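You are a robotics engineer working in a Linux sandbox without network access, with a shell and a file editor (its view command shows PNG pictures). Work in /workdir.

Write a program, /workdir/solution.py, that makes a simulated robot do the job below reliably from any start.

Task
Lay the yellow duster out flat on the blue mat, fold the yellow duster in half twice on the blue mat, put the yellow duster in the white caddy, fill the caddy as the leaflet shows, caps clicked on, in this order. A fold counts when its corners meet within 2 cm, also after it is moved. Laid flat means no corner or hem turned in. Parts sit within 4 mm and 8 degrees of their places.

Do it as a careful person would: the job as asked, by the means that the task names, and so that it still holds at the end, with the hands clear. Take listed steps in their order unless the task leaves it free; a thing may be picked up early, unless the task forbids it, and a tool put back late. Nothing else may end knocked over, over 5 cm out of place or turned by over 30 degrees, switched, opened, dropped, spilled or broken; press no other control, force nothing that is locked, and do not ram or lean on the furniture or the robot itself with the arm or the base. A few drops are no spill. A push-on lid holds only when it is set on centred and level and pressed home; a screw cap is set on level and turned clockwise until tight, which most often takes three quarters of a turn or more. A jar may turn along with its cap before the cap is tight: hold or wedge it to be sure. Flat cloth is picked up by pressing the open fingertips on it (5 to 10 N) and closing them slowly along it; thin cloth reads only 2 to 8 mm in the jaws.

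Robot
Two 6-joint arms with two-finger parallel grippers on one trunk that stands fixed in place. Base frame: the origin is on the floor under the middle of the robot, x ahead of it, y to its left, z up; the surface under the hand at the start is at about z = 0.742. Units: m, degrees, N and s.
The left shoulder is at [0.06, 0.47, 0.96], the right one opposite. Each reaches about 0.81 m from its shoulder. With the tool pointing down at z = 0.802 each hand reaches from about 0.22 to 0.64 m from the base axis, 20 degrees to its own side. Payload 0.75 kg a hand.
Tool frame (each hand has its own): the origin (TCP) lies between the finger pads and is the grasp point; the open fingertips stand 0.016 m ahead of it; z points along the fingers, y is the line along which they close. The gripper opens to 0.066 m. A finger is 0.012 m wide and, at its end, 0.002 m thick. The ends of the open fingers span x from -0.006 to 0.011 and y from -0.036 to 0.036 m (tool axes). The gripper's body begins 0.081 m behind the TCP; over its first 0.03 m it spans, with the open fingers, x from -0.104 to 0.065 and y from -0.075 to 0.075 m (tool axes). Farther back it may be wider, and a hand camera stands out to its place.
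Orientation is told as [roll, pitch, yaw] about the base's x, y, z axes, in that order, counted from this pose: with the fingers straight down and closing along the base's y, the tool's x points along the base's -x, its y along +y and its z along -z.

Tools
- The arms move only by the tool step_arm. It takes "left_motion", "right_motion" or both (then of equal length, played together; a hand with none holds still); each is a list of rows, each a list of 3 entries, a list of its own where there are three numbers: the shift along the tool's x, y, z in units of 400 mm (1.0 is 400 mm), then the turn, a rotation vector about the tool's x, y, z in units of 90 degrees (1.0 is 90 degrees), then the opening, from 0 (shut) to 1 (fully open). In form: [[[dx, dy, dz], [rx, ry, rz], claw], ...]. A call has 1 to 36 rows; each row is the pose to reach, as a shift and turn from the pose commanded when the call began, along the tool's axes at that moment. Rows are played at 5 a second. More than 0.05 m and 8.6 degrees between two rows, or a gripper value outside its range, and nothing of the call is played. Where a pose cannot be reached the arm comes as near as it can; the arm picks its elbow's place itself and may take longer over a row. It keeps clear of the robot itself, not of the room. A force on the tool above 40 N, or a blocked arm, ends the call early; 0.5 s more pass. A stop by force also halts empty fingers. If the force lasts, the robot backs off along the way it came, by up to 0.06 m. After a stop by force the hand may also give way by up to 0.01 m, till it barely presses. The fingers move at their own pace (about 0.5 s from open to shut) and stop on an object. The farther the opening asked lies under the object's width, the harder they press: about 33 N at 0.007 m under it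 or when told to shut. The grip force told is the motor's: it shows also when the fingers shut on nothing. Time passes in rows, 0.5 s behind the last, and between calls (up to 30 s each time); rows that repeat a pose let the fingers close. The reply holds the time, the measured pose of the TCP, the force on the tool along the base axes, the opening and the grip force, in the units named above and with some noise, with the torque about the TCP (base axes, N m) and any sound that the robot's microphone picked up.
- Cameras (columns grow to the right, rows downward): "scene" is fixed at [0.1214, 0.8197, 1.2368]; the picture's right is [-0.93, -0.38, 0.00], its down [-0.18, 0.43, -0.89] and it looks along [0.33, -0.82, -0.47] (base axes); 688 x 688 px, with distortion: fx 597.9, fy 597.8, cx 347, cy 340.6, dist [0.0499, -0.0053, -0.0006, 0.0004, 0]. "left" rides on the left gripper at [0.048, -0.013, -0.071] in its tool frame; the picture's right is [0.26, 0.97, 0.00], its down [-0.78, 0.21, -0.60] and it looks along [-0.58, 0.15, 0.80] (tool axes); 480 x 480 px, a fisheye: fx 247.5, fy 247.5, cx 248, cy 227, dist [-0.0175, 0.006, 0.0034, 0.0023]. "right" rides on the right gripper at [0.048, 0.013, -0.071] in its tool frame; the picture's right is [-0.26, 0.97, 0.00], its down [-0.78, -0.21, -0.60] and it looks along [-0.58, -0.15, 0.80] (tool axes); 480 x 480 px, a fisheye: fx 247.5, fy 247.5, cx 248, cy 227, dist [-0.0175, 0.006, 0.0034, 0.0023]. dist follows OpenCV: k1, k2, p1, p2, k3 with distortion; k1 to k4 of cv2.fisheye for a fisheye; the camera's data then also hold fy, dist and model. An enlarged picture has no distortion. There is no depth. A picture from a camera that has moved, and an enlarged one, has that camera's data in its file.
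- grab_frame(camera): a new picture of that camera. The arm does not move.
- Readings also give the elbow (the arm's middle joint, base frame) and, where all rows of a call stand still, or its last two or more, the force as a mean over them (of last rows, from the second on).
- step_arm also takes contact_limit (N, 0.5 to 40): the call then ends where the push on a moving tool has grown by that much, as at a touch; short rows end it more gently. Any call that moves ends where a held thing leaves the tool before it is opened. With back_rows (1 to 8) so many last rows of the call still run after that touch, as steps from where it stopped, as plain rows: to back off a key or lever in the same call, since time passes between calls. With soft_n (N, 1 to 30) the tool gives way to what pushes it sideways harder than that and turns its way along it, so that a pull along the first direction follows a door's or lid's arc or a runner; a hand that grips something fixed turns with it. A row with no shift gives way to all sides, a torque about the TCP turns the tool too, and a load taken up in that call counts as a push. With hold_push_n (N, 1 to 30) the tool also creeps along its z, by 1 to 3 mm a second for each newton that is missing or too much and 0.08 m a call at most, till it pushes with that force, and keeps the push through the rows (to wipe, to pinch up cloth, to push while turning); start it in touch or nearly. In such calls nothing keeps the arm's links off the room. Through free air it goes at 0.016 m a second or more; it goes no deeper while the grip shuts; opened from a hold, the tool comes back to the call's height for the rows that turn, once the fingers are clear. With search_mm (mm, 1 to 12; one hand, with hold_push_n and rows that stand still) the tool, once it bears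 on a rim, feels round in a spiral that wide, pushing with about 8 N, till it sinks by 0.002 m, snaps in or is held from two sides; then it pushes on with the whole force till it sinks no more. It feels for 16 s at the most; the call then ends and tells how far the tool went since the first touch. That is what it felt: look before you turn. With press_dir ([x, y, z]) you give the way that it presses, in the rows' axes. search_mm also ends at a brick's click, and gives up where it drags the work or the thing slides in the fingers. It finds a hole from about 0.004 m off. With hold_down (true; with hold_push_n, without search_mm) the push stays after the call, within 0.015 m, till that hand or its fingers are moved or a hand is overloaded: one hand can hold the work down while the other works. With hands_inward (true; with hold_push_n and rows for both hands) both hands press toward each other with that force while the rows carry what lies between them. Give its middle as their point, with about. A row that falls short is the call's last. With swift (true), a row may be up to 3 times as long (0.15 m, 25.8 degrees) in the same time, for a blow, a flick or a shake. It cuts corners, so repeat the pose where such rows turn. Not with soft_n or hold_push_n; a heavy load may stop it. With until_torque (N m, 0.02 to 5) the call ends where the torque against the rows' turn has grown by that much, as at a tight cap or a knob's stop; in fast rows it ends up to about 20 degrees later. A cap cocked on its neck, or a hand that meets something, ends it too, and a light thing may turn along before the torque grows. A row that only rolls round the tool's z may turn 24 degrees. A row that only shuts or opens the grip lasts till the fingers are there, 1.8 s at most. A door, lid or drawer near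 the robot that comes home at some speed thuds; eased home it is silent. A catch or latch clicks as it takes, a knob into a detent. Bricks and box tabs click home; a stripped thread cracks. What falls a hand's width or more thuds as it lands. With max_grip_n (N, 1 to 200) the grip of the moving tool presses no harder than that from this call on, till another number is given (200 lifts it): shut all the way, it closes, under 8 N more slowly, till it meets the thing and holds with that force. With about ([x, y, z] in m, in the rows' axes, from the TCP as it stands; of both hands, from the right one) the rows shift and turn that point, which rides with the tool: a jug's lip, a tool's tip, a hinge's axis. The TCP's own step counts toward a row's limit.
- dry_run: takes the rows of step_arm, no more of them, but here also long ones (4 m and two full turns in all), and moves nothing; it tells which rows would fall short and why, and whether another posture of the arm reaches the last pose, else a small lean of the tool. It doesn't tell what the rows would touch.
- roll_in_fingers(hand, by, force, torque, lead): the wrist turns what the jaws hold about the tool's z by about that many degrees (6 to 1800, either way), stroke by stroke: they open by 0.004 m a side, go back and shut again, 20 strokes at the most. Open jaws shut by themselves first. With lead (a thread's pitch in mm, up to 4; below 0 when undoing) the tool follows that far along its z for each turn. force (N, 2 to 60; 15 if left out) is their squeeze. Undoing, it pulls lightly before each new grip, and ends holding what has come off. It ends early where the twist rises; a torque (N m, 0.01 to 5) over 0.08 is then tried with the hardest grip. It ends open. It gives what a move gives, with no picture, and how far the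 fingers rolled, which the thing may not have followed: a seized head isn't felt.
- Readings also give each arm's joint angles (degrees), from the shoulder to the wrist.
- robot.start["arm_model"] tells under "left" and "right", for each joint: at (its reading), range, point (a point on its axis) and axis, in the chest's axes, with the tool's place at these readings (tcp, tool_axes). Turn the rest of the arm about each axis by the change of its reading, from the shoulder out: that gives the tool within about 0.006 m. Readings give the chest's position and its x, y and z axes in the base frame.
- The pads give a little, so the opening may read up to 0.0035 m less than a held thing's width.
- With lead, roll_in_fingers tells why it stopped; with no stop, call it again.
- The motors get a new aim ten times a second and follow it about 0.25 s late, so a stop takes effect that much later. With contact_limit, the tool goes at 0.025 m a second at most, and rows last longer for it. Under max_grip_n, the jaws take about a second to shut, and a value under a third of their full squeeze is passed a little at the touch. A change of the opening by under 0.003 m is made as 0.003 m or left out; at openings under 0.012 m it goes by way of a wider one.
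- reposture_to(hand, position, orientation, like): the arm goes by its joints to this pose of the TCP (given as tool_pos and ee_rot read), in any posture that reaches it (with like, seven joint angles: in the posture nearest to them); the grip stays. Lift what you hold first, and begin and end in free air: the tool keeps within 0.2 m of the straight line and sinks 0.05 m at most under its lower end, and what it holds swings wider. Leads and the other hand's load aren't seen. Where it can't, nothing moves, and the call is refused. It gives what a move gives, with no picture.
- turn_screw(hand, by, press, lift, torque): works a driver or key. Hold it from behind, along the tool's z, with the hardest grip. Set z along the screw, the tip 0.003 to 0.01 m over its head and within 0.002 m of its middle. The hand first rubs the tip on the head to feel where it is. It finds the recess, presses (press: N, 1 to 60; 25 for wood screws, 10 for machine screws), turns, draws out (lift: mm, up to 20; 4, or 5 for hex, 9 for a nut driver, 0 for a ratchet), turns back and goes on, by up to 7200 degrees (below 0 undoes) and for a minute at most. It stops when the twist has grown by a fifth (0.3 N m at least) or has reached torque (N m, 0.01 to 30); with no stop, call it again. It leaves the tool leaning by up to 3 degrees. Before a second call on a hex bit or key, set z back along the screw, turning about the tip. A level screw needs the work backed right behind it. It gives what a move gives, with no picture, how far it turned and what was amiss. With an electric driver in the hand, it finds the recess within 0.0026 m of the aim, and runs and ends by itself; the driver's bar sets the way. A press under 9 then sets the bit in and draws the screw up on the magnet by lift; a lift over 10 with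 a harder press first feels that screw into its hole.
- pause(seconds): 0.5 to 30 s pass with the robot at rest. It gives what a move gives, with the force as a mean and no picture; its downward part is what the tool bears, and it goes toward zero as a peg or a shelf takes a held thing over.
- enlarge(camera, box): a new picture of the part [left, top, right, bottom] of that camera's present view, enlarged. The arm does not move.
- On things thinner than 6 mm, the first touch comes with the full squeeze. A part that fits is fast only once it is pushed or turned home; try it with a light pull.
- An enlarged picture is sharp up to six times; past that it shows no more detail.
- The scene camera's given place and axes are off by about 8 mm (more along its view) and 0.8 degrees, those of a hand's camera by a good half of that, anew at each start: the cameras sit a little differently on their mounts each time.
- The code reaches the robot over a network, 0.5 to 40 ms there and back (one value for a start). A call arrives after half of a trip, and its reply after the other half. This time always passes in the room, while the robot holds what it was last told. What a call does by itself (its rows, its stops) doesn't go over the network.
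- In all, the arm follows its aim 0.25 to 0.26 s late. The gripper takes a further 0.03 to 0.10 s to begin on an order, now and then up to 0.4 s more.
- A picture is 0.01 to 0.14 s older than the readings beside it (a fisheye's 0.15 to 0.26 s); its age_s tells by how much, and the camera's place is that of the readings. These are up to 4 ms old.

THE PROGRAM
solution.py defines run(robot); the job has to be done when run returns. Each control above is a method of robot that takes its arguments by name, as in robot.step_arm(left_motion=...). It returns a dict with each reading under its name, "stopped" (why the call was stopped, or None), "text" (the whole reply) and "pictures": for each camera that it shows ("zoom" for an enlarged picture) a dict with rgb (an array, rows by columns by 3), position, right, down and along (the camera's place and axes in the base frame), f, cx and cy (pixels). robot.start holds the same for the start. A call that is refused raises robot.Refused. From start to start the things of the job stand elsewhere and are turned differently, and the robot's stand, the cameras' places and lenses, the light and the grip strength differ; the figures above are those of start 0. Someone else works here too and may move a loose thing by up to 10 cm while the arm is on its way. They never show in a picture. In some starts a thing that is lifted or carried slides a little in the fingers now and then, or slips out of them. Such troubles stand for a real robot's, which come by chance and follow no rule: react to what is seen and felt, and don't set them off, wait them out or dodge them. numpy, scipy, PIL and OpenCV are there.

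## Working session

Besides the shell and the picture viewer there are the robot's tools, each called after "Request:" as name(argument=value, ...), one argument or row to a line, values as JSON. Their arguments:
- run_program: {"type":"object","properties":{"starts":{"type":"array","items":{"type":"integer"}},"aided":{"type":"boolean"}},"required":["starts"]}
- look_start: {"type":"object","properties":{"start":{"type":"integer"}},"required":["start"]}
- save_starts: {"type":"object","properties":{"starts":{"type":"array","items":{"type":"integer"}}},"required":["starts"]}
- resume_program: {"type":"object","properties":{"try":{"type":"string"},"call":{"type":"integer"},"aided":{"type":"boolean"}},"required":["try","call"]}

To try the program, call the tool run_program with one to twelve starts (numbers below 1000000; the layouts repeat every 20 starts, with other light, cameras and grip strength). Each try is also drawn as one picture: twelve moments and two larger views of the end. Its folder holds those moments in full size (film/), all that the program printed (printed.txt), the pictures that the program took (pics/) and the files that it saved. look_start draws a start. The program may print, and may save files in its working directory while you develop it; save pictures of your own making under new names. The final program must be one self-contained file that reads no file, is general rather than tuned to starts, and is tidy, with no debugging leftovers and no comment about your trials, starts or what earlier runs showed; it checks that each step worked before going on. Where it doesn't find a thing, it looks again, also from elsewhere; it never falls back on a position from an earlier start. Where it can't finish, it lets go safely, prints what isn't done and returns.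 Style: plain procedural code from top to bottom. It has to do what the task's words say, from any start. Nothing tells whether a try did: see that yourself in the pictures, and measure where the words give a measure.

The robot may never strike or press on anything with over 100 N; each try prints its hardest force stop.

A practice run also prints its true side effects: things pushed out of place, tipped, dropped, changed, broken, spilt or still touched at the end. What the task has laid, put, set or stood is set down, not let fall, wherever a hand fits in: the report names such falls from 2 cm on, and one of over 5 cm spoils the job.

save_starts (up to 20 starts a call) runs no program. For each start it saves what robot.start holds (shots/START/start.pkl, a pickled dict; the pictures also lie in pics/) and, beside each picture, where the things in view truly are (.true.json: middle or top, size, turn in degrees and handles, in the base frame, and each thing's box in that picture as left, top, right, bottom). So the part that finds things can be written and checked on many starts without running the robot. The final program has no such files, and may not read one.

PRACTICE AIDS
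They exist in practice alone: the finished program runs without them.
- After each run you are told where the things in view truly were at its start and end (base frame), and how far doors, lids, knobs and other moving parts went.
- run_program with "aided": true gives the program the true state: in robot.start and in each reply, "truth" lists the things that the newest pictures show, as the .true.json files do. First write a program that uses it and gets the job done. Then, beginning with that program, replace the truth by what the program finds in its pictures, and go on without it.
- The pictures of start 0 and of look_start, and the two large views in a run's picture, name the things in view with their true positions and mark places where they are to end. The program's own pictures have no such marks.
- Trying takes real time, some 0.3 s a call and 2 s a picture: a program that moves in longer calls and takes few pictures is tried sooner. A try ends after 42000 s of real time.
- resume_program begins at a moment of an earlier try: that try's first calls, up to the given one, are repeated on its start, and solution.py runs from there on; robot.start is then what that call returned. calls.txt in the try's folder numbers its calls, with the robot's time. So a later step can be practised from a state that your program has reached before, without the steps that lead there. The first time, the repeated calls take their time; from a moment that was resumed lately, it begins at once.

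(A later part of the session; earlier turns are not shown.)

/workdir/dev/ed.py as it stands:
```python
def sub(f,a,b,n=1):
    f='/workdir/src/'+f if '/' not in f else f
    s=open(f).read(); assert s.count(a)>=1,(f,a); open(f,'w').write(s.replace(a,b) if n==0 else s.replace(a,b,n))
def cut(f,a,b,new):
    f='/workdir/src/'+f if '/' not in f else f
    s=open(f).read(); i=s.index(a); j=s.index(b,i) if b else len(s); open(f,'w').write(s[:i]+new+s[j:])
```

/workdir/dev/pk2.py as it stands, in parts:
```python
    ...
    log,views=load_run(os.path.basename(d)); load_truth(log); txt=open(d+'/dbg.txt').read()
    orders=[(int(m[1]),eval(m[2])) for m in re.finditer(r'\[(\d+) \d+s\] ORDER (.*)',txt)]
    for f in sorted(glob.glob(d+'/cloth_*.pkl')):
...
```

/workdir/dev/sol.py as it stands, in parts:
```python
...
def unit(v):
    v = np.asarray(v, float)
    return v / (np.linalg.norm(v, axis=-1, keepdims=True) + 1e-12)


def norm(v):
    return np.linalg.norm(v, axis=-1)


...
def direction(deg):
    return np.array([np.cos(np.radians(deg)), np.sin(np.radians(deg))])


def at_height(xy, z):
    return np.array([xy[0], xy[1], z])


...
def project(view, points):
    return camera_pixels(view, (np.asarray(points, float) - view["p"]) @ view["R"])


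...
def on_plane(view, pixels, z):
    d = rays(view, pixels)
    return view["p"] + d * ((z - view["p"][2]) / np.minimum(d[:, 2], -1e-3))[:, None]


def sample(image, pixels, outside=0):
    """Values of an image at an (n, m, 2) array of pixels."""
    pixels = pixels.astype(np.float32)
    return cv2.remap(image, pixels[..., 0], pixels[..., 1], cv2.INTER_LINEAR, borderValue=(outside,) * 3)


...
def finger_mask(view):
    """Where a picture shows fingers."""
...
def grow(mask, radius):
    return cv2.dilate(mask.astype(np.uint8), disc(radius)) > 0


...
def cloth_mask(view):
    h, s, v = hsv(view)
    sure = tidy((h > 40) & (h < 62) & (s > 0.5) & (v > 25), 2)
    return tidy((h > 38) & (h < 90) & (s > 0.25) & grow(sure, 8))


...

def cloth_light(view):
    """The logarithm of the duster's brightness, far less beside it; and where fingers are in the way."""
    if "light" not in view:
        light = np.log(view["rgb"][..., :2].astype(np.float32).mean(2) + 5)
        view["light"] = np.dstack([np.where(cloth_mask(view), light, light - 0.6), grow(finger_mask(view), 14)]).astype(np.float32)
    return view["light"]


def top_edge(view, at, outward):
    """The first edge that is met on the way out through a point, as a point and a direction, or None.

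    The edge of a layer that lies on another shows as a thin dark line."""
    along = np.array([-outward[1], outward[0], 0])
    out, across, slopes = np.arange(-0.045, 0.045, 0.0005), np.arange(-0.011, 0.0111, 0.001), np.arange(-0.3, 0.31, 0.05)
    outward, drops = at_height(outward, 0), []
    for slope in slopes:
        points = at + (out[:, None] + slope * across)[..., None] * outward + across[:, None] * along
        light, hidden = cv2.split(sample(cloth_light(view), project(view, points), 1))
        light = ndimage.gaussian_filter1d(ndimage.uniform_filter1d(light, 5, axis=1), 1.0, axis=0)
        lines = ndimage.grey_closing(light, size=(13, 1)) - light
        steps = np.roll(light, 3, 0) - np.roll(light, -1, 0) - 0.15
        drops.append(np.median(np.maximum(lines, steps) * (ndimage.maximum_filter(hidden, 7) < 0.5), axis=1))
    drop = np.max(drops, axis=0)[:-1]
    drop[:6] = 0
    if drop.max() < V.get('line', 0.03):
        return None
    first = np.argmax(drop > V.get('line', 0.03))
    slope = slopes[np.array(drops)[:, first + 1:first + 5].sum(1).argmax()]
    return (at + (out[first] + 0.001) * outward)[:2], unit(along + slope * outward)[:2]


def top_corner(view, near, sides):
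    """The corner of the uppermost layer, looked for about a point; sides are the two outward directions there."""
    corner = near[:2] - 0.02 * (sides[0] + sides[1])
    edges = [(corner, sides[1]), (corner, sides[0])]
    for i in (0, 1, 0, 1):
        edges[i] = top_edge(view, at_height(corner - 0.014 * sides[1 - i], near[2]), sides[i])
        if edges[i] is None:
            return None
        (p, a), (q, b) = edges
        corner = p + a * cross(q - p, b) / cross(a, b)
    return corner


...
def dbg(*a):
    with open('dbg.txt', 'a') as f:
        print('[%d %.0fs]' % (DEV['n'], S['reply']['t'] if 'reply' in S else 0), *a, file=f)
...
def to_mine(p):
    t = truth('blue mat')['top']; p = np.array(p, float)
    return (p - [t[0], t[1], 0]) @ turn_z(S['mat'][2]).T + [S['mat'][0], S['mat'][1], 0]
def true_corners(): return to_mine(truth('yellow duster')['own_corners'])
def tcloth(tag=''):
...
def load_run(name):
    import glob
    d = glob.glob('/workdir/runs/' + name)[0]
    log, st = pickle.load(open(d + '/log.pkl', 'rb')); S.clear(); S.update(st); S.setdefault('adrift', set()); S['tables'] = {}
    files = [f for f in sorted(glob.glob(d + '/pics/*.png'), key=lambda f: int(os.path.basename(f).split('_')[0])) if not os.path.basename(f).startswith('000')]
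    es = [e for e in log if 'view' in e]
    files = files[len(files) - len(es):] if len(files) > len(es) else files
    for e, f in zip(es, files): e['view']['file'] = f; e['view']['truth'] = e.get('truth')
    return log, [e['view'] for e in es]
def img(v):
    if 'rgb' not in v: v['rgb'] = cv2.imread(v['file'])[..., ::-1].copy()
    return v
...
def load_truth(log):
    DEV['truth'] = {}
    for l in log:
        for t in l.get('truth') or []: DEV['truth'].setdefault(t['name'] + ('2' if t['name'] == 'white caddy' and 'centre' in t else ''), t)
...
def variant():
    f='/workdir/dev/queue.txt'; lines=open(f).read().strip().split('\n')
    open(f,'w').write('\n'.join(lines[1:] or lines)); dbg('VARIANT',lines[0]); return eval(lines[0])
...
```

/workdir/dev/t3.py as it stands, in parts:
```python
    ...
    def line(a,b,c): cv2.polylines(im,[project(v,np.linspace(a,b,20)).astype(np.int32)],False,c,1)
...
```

View /workdir/v/a.png

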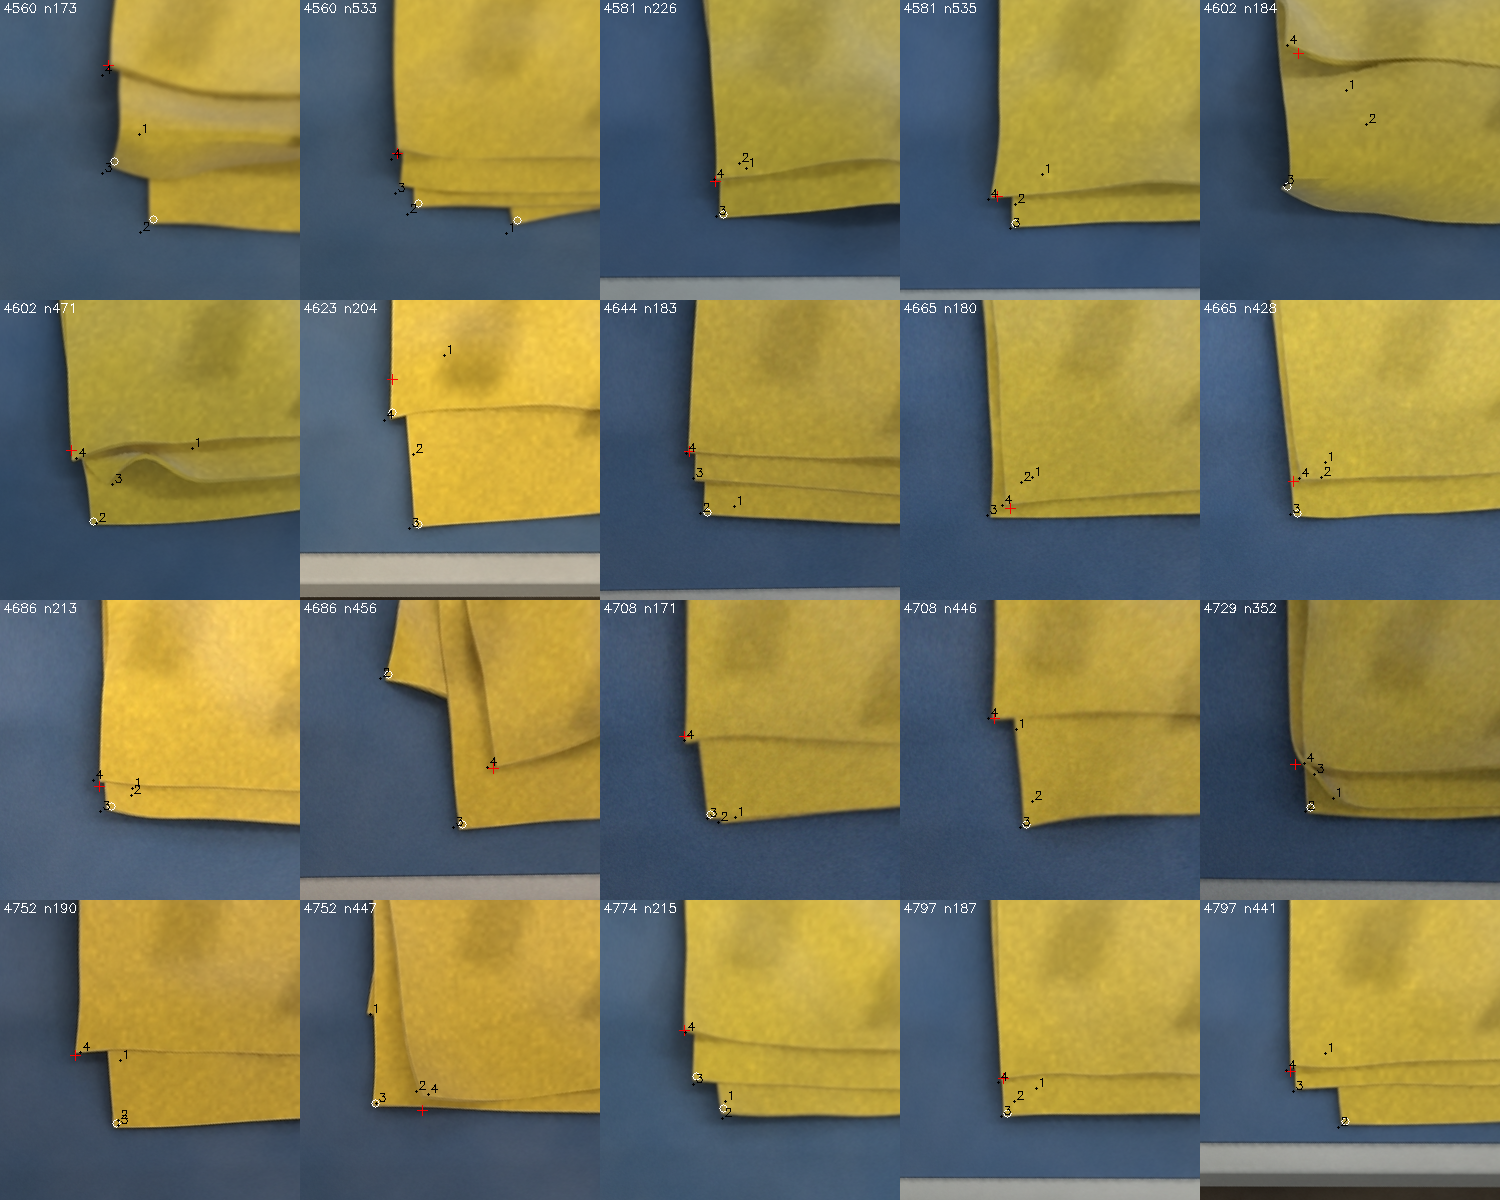

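```bash
cd /workdir && for s in 4644 4774; do f=$(ls -d runs/041_*$s)/dbg.txt; awk '/ T FLAT/{c++} c==2' $f | grep -v " T even\|ORDER\|CHECK" | sed -n '2,26p' | cut -c1-170; echo; done; for p in 4665:470 4729:400 4774:279; do grep -B3 -A1 "^\[${p#*:} .*passed its limit" runs/041_start${p%:*}/dbg.txt | cut -c1-150; done
```

```text
[360 554s] nip ('l', 12, -92, 0.0, 24.4, [-1.0, 3.0, -7.0]) ('r', 18, 88, 0.0023, 18.9, [-5.0, -1.0, -6.0])
[361 554s] STOP stopped in row 3 (left hand): the held thing left the tool; the commanded pose is now the measured one
[366 563s] nip ('l', 12, -92, 0.0023, 19.1, [-5.0, 2.0, -10.0])
[368 568s] P hang w 0.0023 f 18.1 F [3.7, -4.8, -0.8] miss [-2.1, -2.3, 2.6]
[368 568s] T hang 0.14 [47, 314, 77, 308, 331, 301] [[294, -187, 44], [253, -176, 67], [234, 138, 66], [278, 118, 6]]
[370 571s] P down w 0.0023 f 18.5 F [-7.9, 4.4, 0.9] miss [3.0, -1.5, 1.8]
[370 571s] T down 0.54 [33, 318, 62, 315, 335, 304] [[333, -193, 1], [361, -178, 3], [365, 140, 4], [306, 121, 12]]
[378 579s] T FOLD1 0.57 [32, 318, 63, 315, 335, 304] [[333, -193, 1], [360, -178, 4], [365, 140, 4], [305, 121, 12]]
[378 579s] SIZE1 True [191, 332, np.float64(0.591)]
[380 582s] read l [363.0, 140.0] [[310.0, 118.0]]
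[381 582s] read r [360.0, -178.0] [[332.0, -193.0]]
[388 592s] stroked ('l', [-37.0, -16.0], [1.0, 2.0], -1, 1) ('r', [-28.0, -15.0], [-0.0, -1.0], 0, 1)
[390 593s] read l [334.0, 126.0] [[310.0, 119.0]]
[391 593s] read r [358.0, -179.0] [[332.0, -194.0]]
[398 601s] stroked ('l', [-24.0, -7.0], [1.0, 0.0], 0, 0) ('r', [-26.0, -15.0], [-0.0, -0.0], 1, 1)
[400 603s] read l [326.0, 118.0] [[309.0, 118.0]]
[401 603s] read r [358.0, -180.0] [[332.0, -194.0]]
[408 612s] stroked ('l', [-17.0, 0.0], [1.0, 1.0], 0, 1) ('r', [-26.0, -14.0], [0.0, -1.0], 0, 0)
[410 614s] read l [316.0, 117.0] [[308.0, 119.0]]
[411 614s] read r [358.0, -181.0] [[332.0, -194.0]]
[419 624s] stroked ('l', [-7.0, 2.0], [1.0, -0.0], 0, 1) ('r', [-26.0, -12.0], [1.0, 1.0], 3, -1)
[421 626s] read l [315.0, 118.0] [[308.0, 119.0]]
[422 626s] read r [359.0, -183.0] [[332.0, -194.0]]
[428 632s] stroked ('r', [-27.0, -10.0], [-1.0, -0.0], 1, 0)
[430 634s] read r [360.0, -185.0] [[332.0, -194.0]]

[467 710s] nip ('l', 18, -92, 0.0, 6.0, [-3.0, 3.0, -9.0]) ('r', 18, 88, 0.0024, 22.7, [-3.0, -2.0, -4.0])
[468 710s] STOP stopped in row 3 (left hand): the held thing left the tool; the commanded pose is now the measured one
[473 718s] nip ('l', 18, -92, 0.0024, 23.3, [-5.0, 6.0, -14.0])
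[475 723s] P hang w 0.0022 f 22.8 F [3.6, -6.0, 0.5] miss [0.5, 0.2, 1.6]
[475 723s] T hang 0.12 [49, 310, 36, 312, 322, 306] [[230, 98, 66], [247, 89, 21], [252, -221, 28], [235, -214, 59]]
[477 727s] P down w 0.0022 f 23.0 F [-6.5, 4.2, 1.3] miss [1.2, -0.9, 4.0]
[477 727s] T down 0.51 [46, 315, 27, 316, 325, 309] [[350, 100, 2], [306, 90, 11], [319, -224, 1], [345, -216, 3]]
[485 734s] T FOLD1 0.55 [46, 315, 27, 316, 325, 309] [[350, 100, 2], [306, 90, 10], [319, -224, 1], [345, -216, 4]]
[485 734s] SIZE1 True [183, 325, np.float64(0.573)]
[487 737s] read l [357.0, 99.0] [[310.0, 88.0]]
[488 737s] read r [345.0, -215.0] [[319.0, -223.0]]
[495 746s] stroked ('l', [-38.0, -14.0], [-1.0, -0.0], 1, 0) ('r', [-25.0, -14.0], [-0.0, 0.0], -1, 0)
[497 748s] read l [320.0, 84.0] [[311.0, 89.0]]
[498 748s] read r [344.0, -217.0] [[319.0, -223.0]]
[504 755s] stroked ('l', [-9.0, -1.0], [-1.0, -1.0], 1, 0) ('r', [-25.0, -12.0], [-1.0, 0.0], -1, 0)
[506 757s] read l [313.0, 81.0] [[310.0, 88.0]]
[507 757s] read r [342.0, -219.0] [[319.0, -223.0]]
[513 764s] stroked ('r', [-23.0, -10.0], [-0.0, 0.0], 0, 0)
[515 765s] read r [341.0, -220.0] [[319.0, -223.0]]
[521 772s] stroked ('r', [-23.0, -10.0], [-0.0, 0.0], 0, 1)
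[523 774s] read r [342.0, -220.0] [[319.0, -223.0]]
[529 781s] stroked ('r', [-23.0, -10.0], [-1.0, 0.0], -1, 0)
[531 782s] read r [342.0, -220.0] [[319.0, -223.0]]
[534 785s] T ALIGNED 0.53 [12, 315, 24, 302, 305, 312] [[310, 81, 4], [306, 90, 10], [319, -224, 1], [342, -219, 4]]
[534 785s] SIZEA False [177, 322, np.float64(0.551)]

[465 684s] stroked ('r', [-11.0, 11.0], [-1.0, 0.0], 0, 0)
[467 685s] read r [309.0, -162.0] [[326.0, -140.0]]
[467 685s] T even2 0.27 [6, 38, 37, 7, 38, 10] [[326, -146, 7], [330, -149, 5], [320, -177, 29], [320, -150, 4]]
[470 688s] STOP stopped in row 3 (right hand): the force on the tool passed its limit at 45 N (the readings are from after the stop); the commanded po
[472 690s] read r [313.0, -149.0] [[333.0, -132.0]]
[395 625s] stroked ('r', [-9.0, 7.0], [0.0, 1.0], 0, 1)
[397 626s] read r [344.0, -270.0] [[339.0, -282.0], [348.0, -261.0]]
[397 626s] T even1 0.26 [10, 12, 7, 22, 21, 15] [[360, -277, 23], [360, -268, 18], [359, -265, 6], [365, -267, 4]]
[400 629s] STOP stopped in row 4 (right hand): the force on the tool passed its limit at 40 N (the readings are from after the stop); the commanded po
[402 632s] read r [347.0, -267.0] [[347.0, -298.0], [342.0, -291.0], [349.0, -259.0]]
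[274 402s] stroked ('r', [-39.0, 1.0], [-0.0, 0.0], -1, 1)
[276 403s] read r [294.0, -364.0] []
[276 403s] T even4 0.26 [17, 3, 19, 35, 18, 19] [[311, -379, 4], [311, -378, 21], [311, -375, 22], [318, -382, 38]]
[279 406s] STOP stopped in row 3 (right hand): the force on the tool passed its limit at 48 N (the readings are from after the stop); the commanded po
[281 408s] read r [295.0, -366.0] []
```

```bash
cd /workdir && FIRST=1 python3 dev/plyshow.py '041_*' ply4 right 250 6
```

```text
15
```

View /workdir/v/a.png

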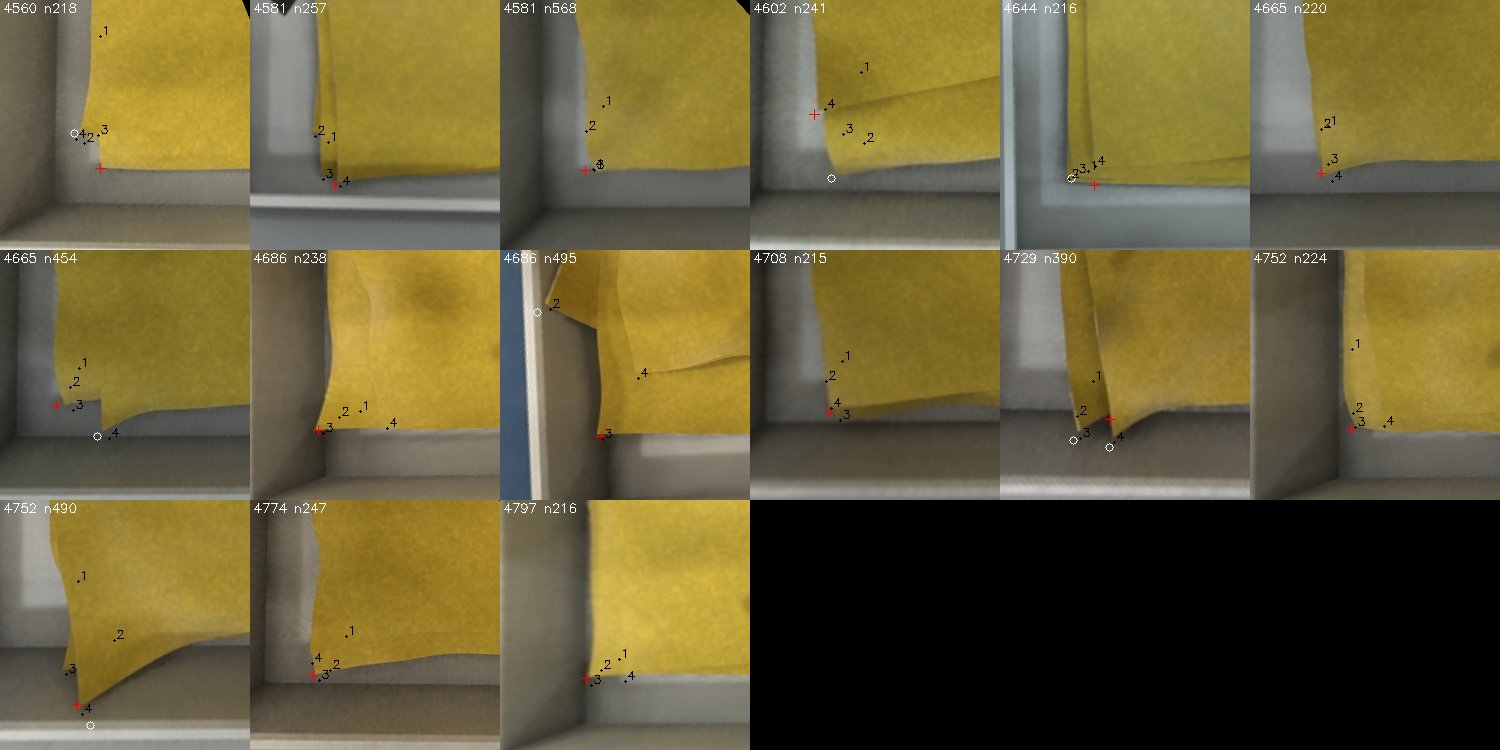

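```bash
cd /workdir && cp -r src dev/src_041 && PYTHONPATH=dev python3 - <<'E'
from ed import *
cut('src/g_clothsee.py','def cloth_light(view):','def top_corner(', '''def cloth_light(view):
    """The logarithm of the duster's brightness, far less beside it; where fingers are in the way; and where the duster is."""
    if "light" not in view:
        light, seen = np.log(view["rgb"][..., :2].astype(np.float32).mean(2) + 5), cloth_mask(view)
        view["light"] = np.dstack([np.where(seen, light, light - 0.6), grow(finger_mask(view), 14), seen]).astype(np.float32)
    return view["light"]


def edges_at(view, at, outward):
    """The edges that are met on the way out through a point, each as a point and a direction. The last is the outline.

    The edge of a layer that lies on another shows as a thin dark line."""
    along = np.array([-outward[1], outward[0], 0])
    out, across, slopes = np.arange(-0.045, 0.06, 0.0005), np.arange(-0.011, 0.0111, 0.001), np.arange(-0.3, 0.31, 0.05)
    outward, drops = at_height(outward, 0), []
    for slope in slopes:
        points = at + (out[:, None] + slope * across)[..., None] * outward + across[:, None] * along
        light, hidden, seen = cv2.split(sample(cloth_light(view), project(view, points), 1))
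        light = ndimage.gaussian_filter1d(ndimage.uniform_filter1d(light, 5, axis=1), 1.0, axis=0)
        lines = ndimage.grey_closing(light, size=(13, 1)) - light
        steps = np.roll(light, 2, 0) - np.roll(light, -2, 0) - 0.15
        drops.append(np.median(np.maximum(lines, steps) * (ndimage.maximum_filter(hidden, 7) < 0.5), axis=1)[:-2])
    drop = np.max(drops, axis=0)
    drop[:6] = 0
    last = np.flatnonzero((seen[:, len(across) // 2] > 0.5) & (hidden[:, len(across) // 2] < 0.5))
    peaks = signal.find_peaks(drop, 0.03, distance=5, prominence=0.02)[0]
    return [((at + out[i] * outward)[:2], unit(along + slopes[np.array(drops)[:, i - 1:i + 2].sum(1).argmax()] * outward)[:2])
            for i in peaks if len(last) and i < last[-1] + 4]


''')
sub('src/g_clothsee.py','''        edges[i] = top_edge(view, at_height(corner - 0.014 * sides[1 - i], near[2]), sides[i])
        if edges[i] is None:
            return None
''','''        found = edges_at(view, at_height(corner - 0.014 * sides[1 - i], near[2]), sides[i])
        if not found:
            return None
        edges[i] = found[0]
''')
E
python3 build.py dev/e15.py && cat > dev/edgetest.py <<'E'
import sys,glob,os,re
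sys.path.insert(0,'/workdir/dev')
from sol import *
tag,cam=sys.argv[2],sys.argv[3]; errs=[]
for d in sorted(glob.glob('/workdir/runs/'+sys.argv[1])):
    log,views=load_run(os.path.basename(d)); load_truth(log)
    orders=[(int(m[1]),eval(m[2])) for m in re.finditer(r'\[(\d+) \d+s\] ORDER (.*)',open(d+'/dbg.txt').read())]; last=-99
    for v in views:
        if v.get('tag')==tag and cam in (v['camera'],'both'):
            first=v['n']-last>=15; last=v['n']
            img(v); v.pop('light',None); C=to_mine([t for t in v['truth'] if t['name']=='yellow duster'][0]['own_corners'])[[o for k,o in orders if k<v['n']][-1]]
            at,sides=v['at'],v['sides']; Q=np.array([on_plane(v,project(v,p),at[2])[0][:2] for p in C])
            top=top_corner(v,at,sides); T=Q[3] if norm(Q[3]-at[:2])<0.1 else Q[0]
            if top is None: print(d[-4:],v['n'],'none'); continue
            errs.append(np.r_[(top-T)@sides.T, (v['top']-T)@sides.T if v['top'] is not None else [0,0]]*1000)
            if tag=='ply4' and (first or len(sys.argv)>4):
                es=edges_at(v,at_height(top-0.025*sides[1],at[2]),sides[0])
                print(d[-4:],v['n'],'err',errs[-1].round()[:2],'edges',[round((e[0]-es[0][0])@sides[0]*1000) for e in es],'true B2,B1,T1',((Q[[2,1,0]]-Q[3])@sides[0]*1000).round())
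            v.pop('rgb'); v.pop('light')
errs=np.array(errs); print(len(errs),'median',np.median(errs,0).round(1),'mad',np.median(np.abs(errs-np.median(errs,0)),0).round(1),'>6:',(np.abs(errs)>6).sum(0))
E
python3 dev/edgetest.py '041_*' ply4 left; python3 dev/edgetest.py '041_*' ply2 both
```

```text
4560 173 err [-3. -2.] edges [0, 27, 42] true B2,B1,T1 [31. 49. 18.]
4560 533 err [-1. -2.] edges [0, 11, 15] true B2,B1,T1 [11. 18. 24.]
4581 226 err [ 1. -0.] edges [0, 12] true B2,B1,T1 [12. -5. -4.]
4581 535 err [ 0. -2.] edges [0, 9] true B2,B1,T1 [ 9.  2. -8.]
4602 184 err [6. 3.] edges [0, 46] true B2,B1,T1 [44. 25. 14.]
4602 471 err [1. 2.] edges [0, 4, 24] true B2,B1,T1 [ 9. 21.  0.]
4623 204 err [-13.  -2.] edges [0, 10, 46] true B2,B1,T1 [ 34.  11. -21.]
4644 183 err [-1. -1.] edges [0, 9, 19] true B2,B1,T1 [ 8. 19. 17.]
4665 180 err [2. 3.] edges [0, 5] true B2,B1,T1 [ 3. -7. -8.]
4665 428 err [1. 3.] edges [0, 11] true B2,B1,T1 [11.  0. -5.]
4686 213 err [ 1. -2.] edges [0, 9] true B2,B1,T1 [10.  4.  2.]
4686 456 err [ 1. -2.] edges [0, 21] true B2,B1,T1 [ 19. -28. -86.]
4708 171 err [-0. -1.] edges [0, 25] true B2,B1,T1 [25. 26. 25.]
4708 446 err [ 1. -1.] edges [0, 33] true B2,B1,T1 [35. 26.  4.]
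4729 352 err [0. 4.] edges [0, 13] true B2,B1,T1 [ 3. 15. 11.]
4752 190 err [1. 2.] edges [0, 23] true B2,B1,T1 [24. 22.  3.]
4752 447 err [4. 3.] edges [0] true B2,B1,T1 [  3.  -1. -26.]
4774 215 err [1. 1.] edges [0, 12, 22] true B2,B1,T1 [17. 27. 22.]
4797 187 err [-1. -1.] edges [0, 12] true B2,B1,T1 [11.  6.  2.]
4797 441 err [-0. -1.] edges [0, 6, 18] true B2,B1,T1 [ 7. 18. -5.]
69 median [ 0.6 -0.1  0.3 -1. ] mad [1.3 1.3 1.  1. ] >6: [4 3 2 0]
4644 380 none
121 median [-0.4 -0.4 -0.6 -0.9] mad [1.2 1.1 1.2 1.2] >6: [3 0 2 1]
```

```bash
cd /workdir && cat > dev/edgetest2.py <<'E'
import sys,glob,os,re
sys.path.insert(0,'/workdir/dev')
import sol
from sol import *
rec=[]; fp=signal.find_peaks
def spy(d,*a,**k):
    r=fp(d,0.015,distance=5,prominence=0.01); rec.append((r[0],d[r[0]],r[1]['prominences'])); return fp(d,*a,**k)
sol.signal.find_peaks=spy
for d in sorted(glob.glob('/workdir/runs/'+sys.argv[1])):
    log,views=load_run(os.path.basename(d)); load_truth(log); T,F=[],[]
    orders=[(int(m[1]),eval(m[2])) for m in re.finditer(r'\[(\d+) \d+s\] ORDER (.*)',open(d+'/dbg.txt').read())]
    for v in views:
        if v.get('tag') in('ply2','ply4') and not (v['tag']=='ply4' and v['camera']=='right'):
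            img(v); v.pop('light',None); C=to_mine([t for t in v['truth'] if t['name']=='yellow duster'][0]['own_corners'])[[o for k,o in orders if k<v['n']][-1]]
            at,sides=v['at'],v['sides']; Q=np.array([on_plane(v,project(v,p),at[2])[0][:2] for p in C]); t=Q[3] if norm(Q[3]-at[:2])<0.1 else Q[0]
            for i in (0,1):
                edges_at(v,at_height(t-0.014*sides[1-i],at[2]),sides[i]); idx,h,pr=rec[-1]; pos=idx*0.5-45
                F+=[round(x*1000) for x in h[pos<-5]]; k=np.abs(pos)<=5
                if not k.any(): T.append(0)
                elif h[k].max()<0.3: T.append(round(h[k].max()*1000))
            v.pop('rgb'); v.pop('light')
    print(d[-4:],'true',sorted(T),'false',sorted(F)[::-1][:8])
E
python3 dev/edgetest2.py '041_*'
```

```text
4560 true [29, 56, 66, 67, 72, 89, 97, 121, 125, 189, 243, 255] false [51, 18, 17, 17, 17, 16, 15, 15]
4581 true [71, 140, 147, 150, 161, 190, 203, 224, 236] false [19, 19, 17, 17, 16, 16, 16, 16]
4602 true [0, 0, 0, 0, 44, 99, 104, 130, 137, 139, 141, 151, 161, 175, 185, 187, 200, 213, 228, 234, 239, 285, 296] false [20, 19, 19, 19, 19, 19, 18, 18]
4623 true [0, 34, 52, 99, 103, 114, 165] false [23, 22, 22, 18, 16]
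4644 true [31, 35, 39, 81, 98, 113, 128, 174, 181, 184, 194, 203, 204, 206, 211, 214, 214, 228, 230, 240, 247, 254, 297] false [21, 20, 19, 19, 18, 18, 18, 17]
4665 true [0, 100, 167, 200, 200, 203, 209, 297] false [21, 20, 20, 20, 20, 19, 17, 17]
4686 true [94, 95, 119, 128, 131, 152, 165, 191, 196, 215, 228, 234, 247, 265, 265, 268] false [23, 20, 18, 18, 17, 17, 16, 16]
4708 true [0, 0, 50, 64, 67, 83, 83, 85, 106, 114, 133, 152, 154, 194] false [30, 25, 25, 24, 22, 22, 22, 21]
4729 true [0, 0, 0, 107, 128, 143, 156, 215, 217] false [29, 21, 21, 18, 17, 17, 17, 17]
4752 true [0, 0, 0, 0, 0, 69, 87, 103, 122, 124, 156, 238] false [21, 21, 20, 20, 20, 19, 19, 19]
4774 true [0, 57, 65, 76, 86, 93, 96, 111, 112, 113, 117, 119, 126, 135, 201, 210] false [207, 188, 23, 20, 19, 18, 17, 16]
4797 true [65, 75, 76, 82, 87, 99, 125, 130, 139, 157, 197, 244] false [20, 18, 18, 18, 18, 17, 16, 16]
```

```bash
cd /workdir && cat src/f_clear.py; grep -n "^def \|^[A-Z_]* = " src/b_kin.py src/d_camera.py src/e_calib.py; sed -n '/^def facing/,/^def least_tilt/p' src/b_kin.py; sed -n '/^def look/,/^def /p' src/d_camera.py
```

```text
# ---------------------------------------------------------------- keeping clear

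# The parts are round. Their shapes as (height, radius), and their colours with the heights between which these show (mm).
SHAPES = {"bottle": [(0, 15.7), (20, 15.7), (60, 15.7), (74, 15.7), (75, 15), (75, 10), (88, 10), (92, 7), (92, 6), (101, 6)],
          "tube": [(0, 12.7), (22, 12.7), (58, 12.7), (71, 12.7), (72, 12), (72, 9.6), (78.5, 9.6), (82, 8.3)],
          "brush": [(0, 8.6), (25, 8.6), (45, 8.6), (45, 7.5), (56, 7.5), (76, 10.7), (86, 7)],
          "blower": [(0, 20.7), (25, 20.7), (25, 15), (38, 20.8), (48, 21.9), (56, 21.3), (70, 17), (78, 11), (83, 4.5), (115, 1.7)],
          "bottle cap": [(0, 13.3), (29.4, 13.3), (30, 12.7)],
          "tube cap": [(0, 13.3), (14.6, 13.3), (15.2, 12.7)]}
COLOURS = {"bottle": ("teal", (0, 20), (60, 75)), "tube": ("orange", (0, 22), (58, 82)), "brush": ("red", (0, 45)),
           "blower": ("red", (25, 83)), "bottle cap": ("teal", (0, 30)), "tube cap": ("orange", (0, 16))}
PARTS = {name: (max(r for _, r in shape) / 1000, shape[-1][0] / 1000) for name, shape in SHAPES.items()}      # radius and height


def part_balls(name, place):
    radius, height = PARTS[name]
    return np.array([[*(place[0] + z * place[1]), radius + 0.002] for z in np.arange(height - 0.6 * radius, 0, -radius)])


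def fixed_balls():
    """Balls along the edge of the robot's own platform, and over the face of the leaflet behind the mat."""
    x, y = S["mat"][0] + MAT_HALF[0], S["mat"][1]
    return np.array([[0.13, across, 0.80, 0.045] for across in np.arange(-0.6, 0.61, 0.04)]
                    + [[x + 0.045 + 0.55 * z, y + across, TABLE_Z + z, 0.025] for across in np.arange(-0.16, 0.161, 0.04) for z in np.arange(0, 0.2, 0.035)])


def obstacles():
    """Balls that fill out what is fixed, the parts and the caddy's walls."""
    balls = [fixed_balls()] + [part_balls(name, place) for name, place in S["parts"].items()]
    if "caddy" in S:
        rim = caddy_point([[-0.102, 0.102], [0.165, 0.102], [0.165, -0.102], [-0.102, -0.102], [-0.102, 0.102]])
        balls.append([[p[0], p[1], 0.759, 0.012] for a, b in zip(rim, rim[1:]) for p in np.linspace(a, b, 16)])
    return np.vstack(balls)


def caddy_point(local):
    """From the caddy's own plan, whose origin is the middle of the tray, to the base frame."""
    return S["caddy"][:2] + np.asarray(local, float) @ turn_z(S["caddy"][2])[:2, :2].T


def room_gap(goal):
    return gap(hand_balls(*goal), obstacles())


def way_gap(ways):
    """The least gap between the two arms as they follow equally long lists of waypoints from where they are."""
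    ways = {hand: [S["aim"][hand]] + ways.get(hand, []) for hand in HANDS}
    legs = max(len(way) for way in ways.values()) - 1
    ways = {hand: way + [way[-1]] * (legs + 1 - len(way)) for hand, way in ways.items()}
    return min(arms_gap(*[blend(ways[hand][i], ways[hand][i + 1], t) for hand in HANDS])
               for i in range(legs) for t in (0.2, 0.4, 0.6, 0.8, 1.0))


def raised(goal, by):
    return goal[0] + by * UP, goal[1], goal[2]


def pulled_in(hand, p, R, margin=0.01):
    """The nearest point to p, toward the shoulder, that the hand reaches with these axes."""
    for _ in range(60):
        if norm(p - 0.2 * R[:, 2] - S["shoulder"][hand]) < ARM_SPAN - margin:
            break
        p = p - 0.005 * at_height(direction(bearing(hand, p)), 0)
    return p


def glide(hand, start, end):
    """Waypoints from one pose to another along which the joints move evenly, so that the wrist never straightens and flips."""
    a, b = inverse(hand, *start[:2]), inverse(hand, *end[:2])
    points = []
    for t in (0.25, 0.5, 0.75):
        straight = blend(start, end, t)
        p, R = forward(hand, a + t * (b - a))[:2]
        points.append(straight if reachable(hand, *straight[:2]) else (at_height(p, max(p[2], straight[0][2])), R, straight[2]))
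    return points + [end]


def travel(goals, hold=0):
    """Take hands to a pose, or a list of them, by way of a height that clears the table's things, and clear of each other."""
    def way(hand, back):
        rest = goals[hand] if isinstance(goals[hand], list) else [goals[hand]]
        points = []
        for p, R, opening in (S["aim"][hand], rest[0]):
            p = at_height(p, max(p[2], 0.895)) - back * at_height(direction(bearing(hand, p)), 0)
            while inverse(hand, p, R)[4] < np.radians(10) and p[2] < 1.1:
                p = p + 0.01 * UP
            points.append((pulled_in(hand, p, R, 0), R, opening))
        return points[:1] + glide(hand, *points) + rest

    for attempt in range(2):
        for hand in S["adrift"] & set(goals):
            move({hand: way(hand, 0)[0]})
            find_track(hand)
        for back in (0.0, 0.06, 0.12, 0.18):
            ways = {hand: way(hand, back) for hand in goals}
            if way_gap(ways) > 0.012:
                break
        if not move(ways, hold=hold):
            return
src/b_kin.py:3:DOWN = np.diag([-1.0, 1.0, -1.0])
src/b_kin.py:4:FLANGE = np.array([[0.0, 0.0, 1.0], [0.0, 1.0, 0.0], [-1.0, 0.0, 0.0]])
src/b_kin.py:5:SOFTNESS = np.radians([0, 0.15, 0.165, 0, 0.5, 0])      # how far the joints that bear weight give to a newton metre
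src/b_kin.py:6:ARM_SPAN = 0.592                         # farthest shoulder-to-wrist distance that is used
src/b_kin.py:9:def rotvec(v):
src/b_kin.py:13:def rotlog(R):
src/b_kin.py:17:def turn_z(deg):
src/b_kin.py:21:def unit(v):
src/b_kin.py:26:def norm(v):
src/b_kin.py:30:def wrap(deg, period=360):
src/b_kin.py:34:def angle_of(v):
src/b_kin.py:38:def direction(deg):
src/b_kin.py:42:def at_height(xy, z):
src/b_kin.py:46:def facing(heading, tilt=0.0, twist=0.0):
src/b_kin.py:51:def bearing(hand, p):
src/b_kin.py:55:def forward(hand, q):
src/b_kin.py:69:def inverse(hand, p, R, near=None):
src/b_kin.py:86:def reachable(hand, p, R, margin=0.0):
src/b_kin.py:93:def least_tilt(hand, points, heading, most=45, margin=0.012, least=0):
src/b_kin.py:101:def pressed(hand, goal, force):
src/b_kin.py:110:def sag(hand, q):
src/b_kin.py:122:def hand_balls(p, R, opening):
src/b_kin.py:133:def finger_points(p, R, opening):
src/b_kin.py:141:def fine_balls(p, R, opening):
src/b_kin.py:147:def arm_balls(hand, p, R, opening):
src/b_kin.py:152:def gap(balls, others):
src/b_kin.py:159:def arms_gap(left, right):
src/d_camera.py:4:def camera_axes(picture):
src/d_camera.py:9:def place_view(view):
src/d_camera.py:22:def mount_pose(hand, fix):
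src/d_camera.py:27:def look(camera, around=None):
src/d_camera.py:46:def camera_rays(view, pixels):
src/d_camera.py:60:def camera_pixels(view, X):
src/d_camera.py:77:def project(view, points):
src/d_camera.py:81:def rays(view, pixels):
src/d_camera.py:85:def on_plane(view, pixels, z):
src/d_camera.py:90:def sample(image, pixels, outside=0):
src/d_camera.py:96:def hsv(view):
src/d_camera.py:104:def finger_mask(view):
src/d_camera.py:114:def disc(radius):
src/d_camera.py:118:def tidy(mask, radius=1):
src/d_camera.py:122:def grow(mask, radius):
src/d_camera.py:126:def mat_mask(view):
src/d_camera.py:131:def balance_white(views):
src/e_calib.py:5:FINGER_EDGES = np.array([[[7.53, 2.14, 16.08], [11.29, 23.25, -14.0]],      # outline of a finger, from its pad (mm)
src/e_calib.py:10:CALIBRATION_POSES = [(-0.13, 0.14, 1.05, 0, 5, 0), (-0.05, 0.16, 0.98, -15, 15, -50), (-0.06, 0.13, 0.91, 15, 25, -10),
src/e_calib.py:15:def mat_border(view):
src/e_calib.py:35:def mat_corners(mat, inset=0.0):
src/e_calib.py:40:def off_segments(directions, starts, ends):
src/e_calib.py:51:def off_mat(view, mat):
src/e_calib.py:56:def finger_edges(opening):
src/e_calib.py:61:def off_fingers(hand, directions):
src/e_calib.py:67:def thin_out(points, most):
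src/e_calib.py:71:def find_mat(views):
src/e_calib.py:80:def fit_calibration(views):
src/e_calib.py:113:def rest_pose(hand):
src/e_calib.py:118:def calibrate():
def facing(heading, tilt=0.0, twist=0.0):
    """Tool axes with the fingers leaning by tilt toward heading; without twist they close level, across it."""
    return turn_z(heading) @ rotvec([0, -np.radians(tilt), 0]) @ turn_z(twist) @ DOWN


def bearing(hand, p):
    return angle_of(np.asarray(p)[:2] - S["shoulder"][hand][:2])


def forward(hand, q):
    """TCP, tool axes and the joints' axes and points for six joint angles (radians)."""
    s = -SIDE[hand]
    shoulder = S["shoulder"][hand]
    R1 = rotvec([0, 0, s * q[0]])
    R2 = R1 @ rotvec([0, q[1], 0])
    R3 = R2 @ rotvec([0, q[2] - np.pi / 2, 0])
    R5 = R3 @ rotvec([s * q[3], 0, 0]) @ rotvec([0, q[4], 0])
    elbow = shoulder + R2 @ [0.06, 0, 0.3]
    wrist = elbow + 0.3 * R3[:, 0]
    R = R5 @ rotvec([s * q[5], 0, 0]) @ FLANGE
    return wrist + 0.2 * R[:, 2], R, (R1[:, 1], R5[:, 1], elbow, wrist)


def inverse(hand, p, R, near=None):
    """Joint angles (radians) for a tool pose, in the wrist posture nearest to near."""
    s = -SIDE[hand]
    w = p - 0.2 * R[:, 2] - S["shoulder"][hand]
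    yaw, out, d = np.arctan2(w[1], w[0]), np.hypot(w[0], w[1]), norm(w)
    upper, lower, crank = np.hypot(0.06, 0.3), 0.3, np.arctan2(0.06, 0.3)
    at_shoulder = np.arccos(np.clip((upper ** 2 + d ** 2 - lower ** 2) / (2 * upper * d), -1, 1))
    at_elbow = np.arccos(np.clip((upper ** 2 + lower ** 2 - d ** 2) / (2 * upper * lower), -1, 1))
    q2, q3 = np.arctan2(out, w[2]) - at_shoulder - crank, np.pi - at_elbow + crank
    M = (rotvec([0, 0, yaw]) @ rotvec([0, q2 + q3 - np.pi / 2, 0])).T @ R @ FLANGE.T
    roll, pitch = np.arctan2(M[1, 0], -M[2, 0]), np.arccos(np.clip(M[0, 0], -1, 1))
    twist = np.arctan2(M[0, 1], M[0, 2])
    both = wrap(np.array([[s * yaw, q2, q3, s * roll, pitch, s * twist],
                          [s * yaw, q2, q3, s * roll + np.pi, -pitch, s * twist + np.pi]]), 2 * np.pi)
    return both[np.argmin(np.abs(both[:, 3] - (0 if near is None else near[3])))]


def reachable(hand, p, R, margin=0.0):
    d = norm(p - 0.2 * R[:, 2] - S["shoulder"][hand])
    q = np.degrees(inverse(hand, p, R))
    return (0.16 < d < ARM_SPAN - margin and q[1] - np.degrees(S["offset"][hand][1]) < 69 - 200 * margin
            and 8 < q[4] < 120 and abs(q[5]) < 165 and abs(q[3]) < 80)


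def least_tilt(hand, points, heading, most=45, margin=0.012, least=0):
def look(camera, around=None):
    """A new picture with its camera's true pose; with points given, the part that shows them, enlarged."""
    side = size = S["lens"][camera]["rgb"].shape[0]
    if around is not None:
        pixels = np.clip(project(place_view(dict(S["lens"][camera], camera=camera, q=S["joints"].get(camera))), around), 0, size)
        side = np.clip(np.ptp(pixels, axis=0).max(), size / 6, size)
    if side < 0.75 * size:
        corner = np.clip((pixels.min(0) + pixels.max(0) - side) / 2, 0, size - side)
        picture = S["robot"].enlarge(camera=camera, box=[int(b) for b in np.r_[corner, corner + side]])["pictures"]["zoom"]
    else:
        picture = S["robot"].grab_frame(camera=camera)["pictures"][camera]
    view = dict(picture, camera=camera, hands=[(*pose(hand), width(hand)) for hand in HANDS])
    if camera != "scene":
        p, R = S["mount_read"][camera]
        tool_axes = camera_axes(view) @ R.T
        view["q"] = inverse(camera, view["position"] - tool_axes @ p, tool_axes, S["joints"][camera])
    return place_view(view)


def camera_rays(view, pixels):
```

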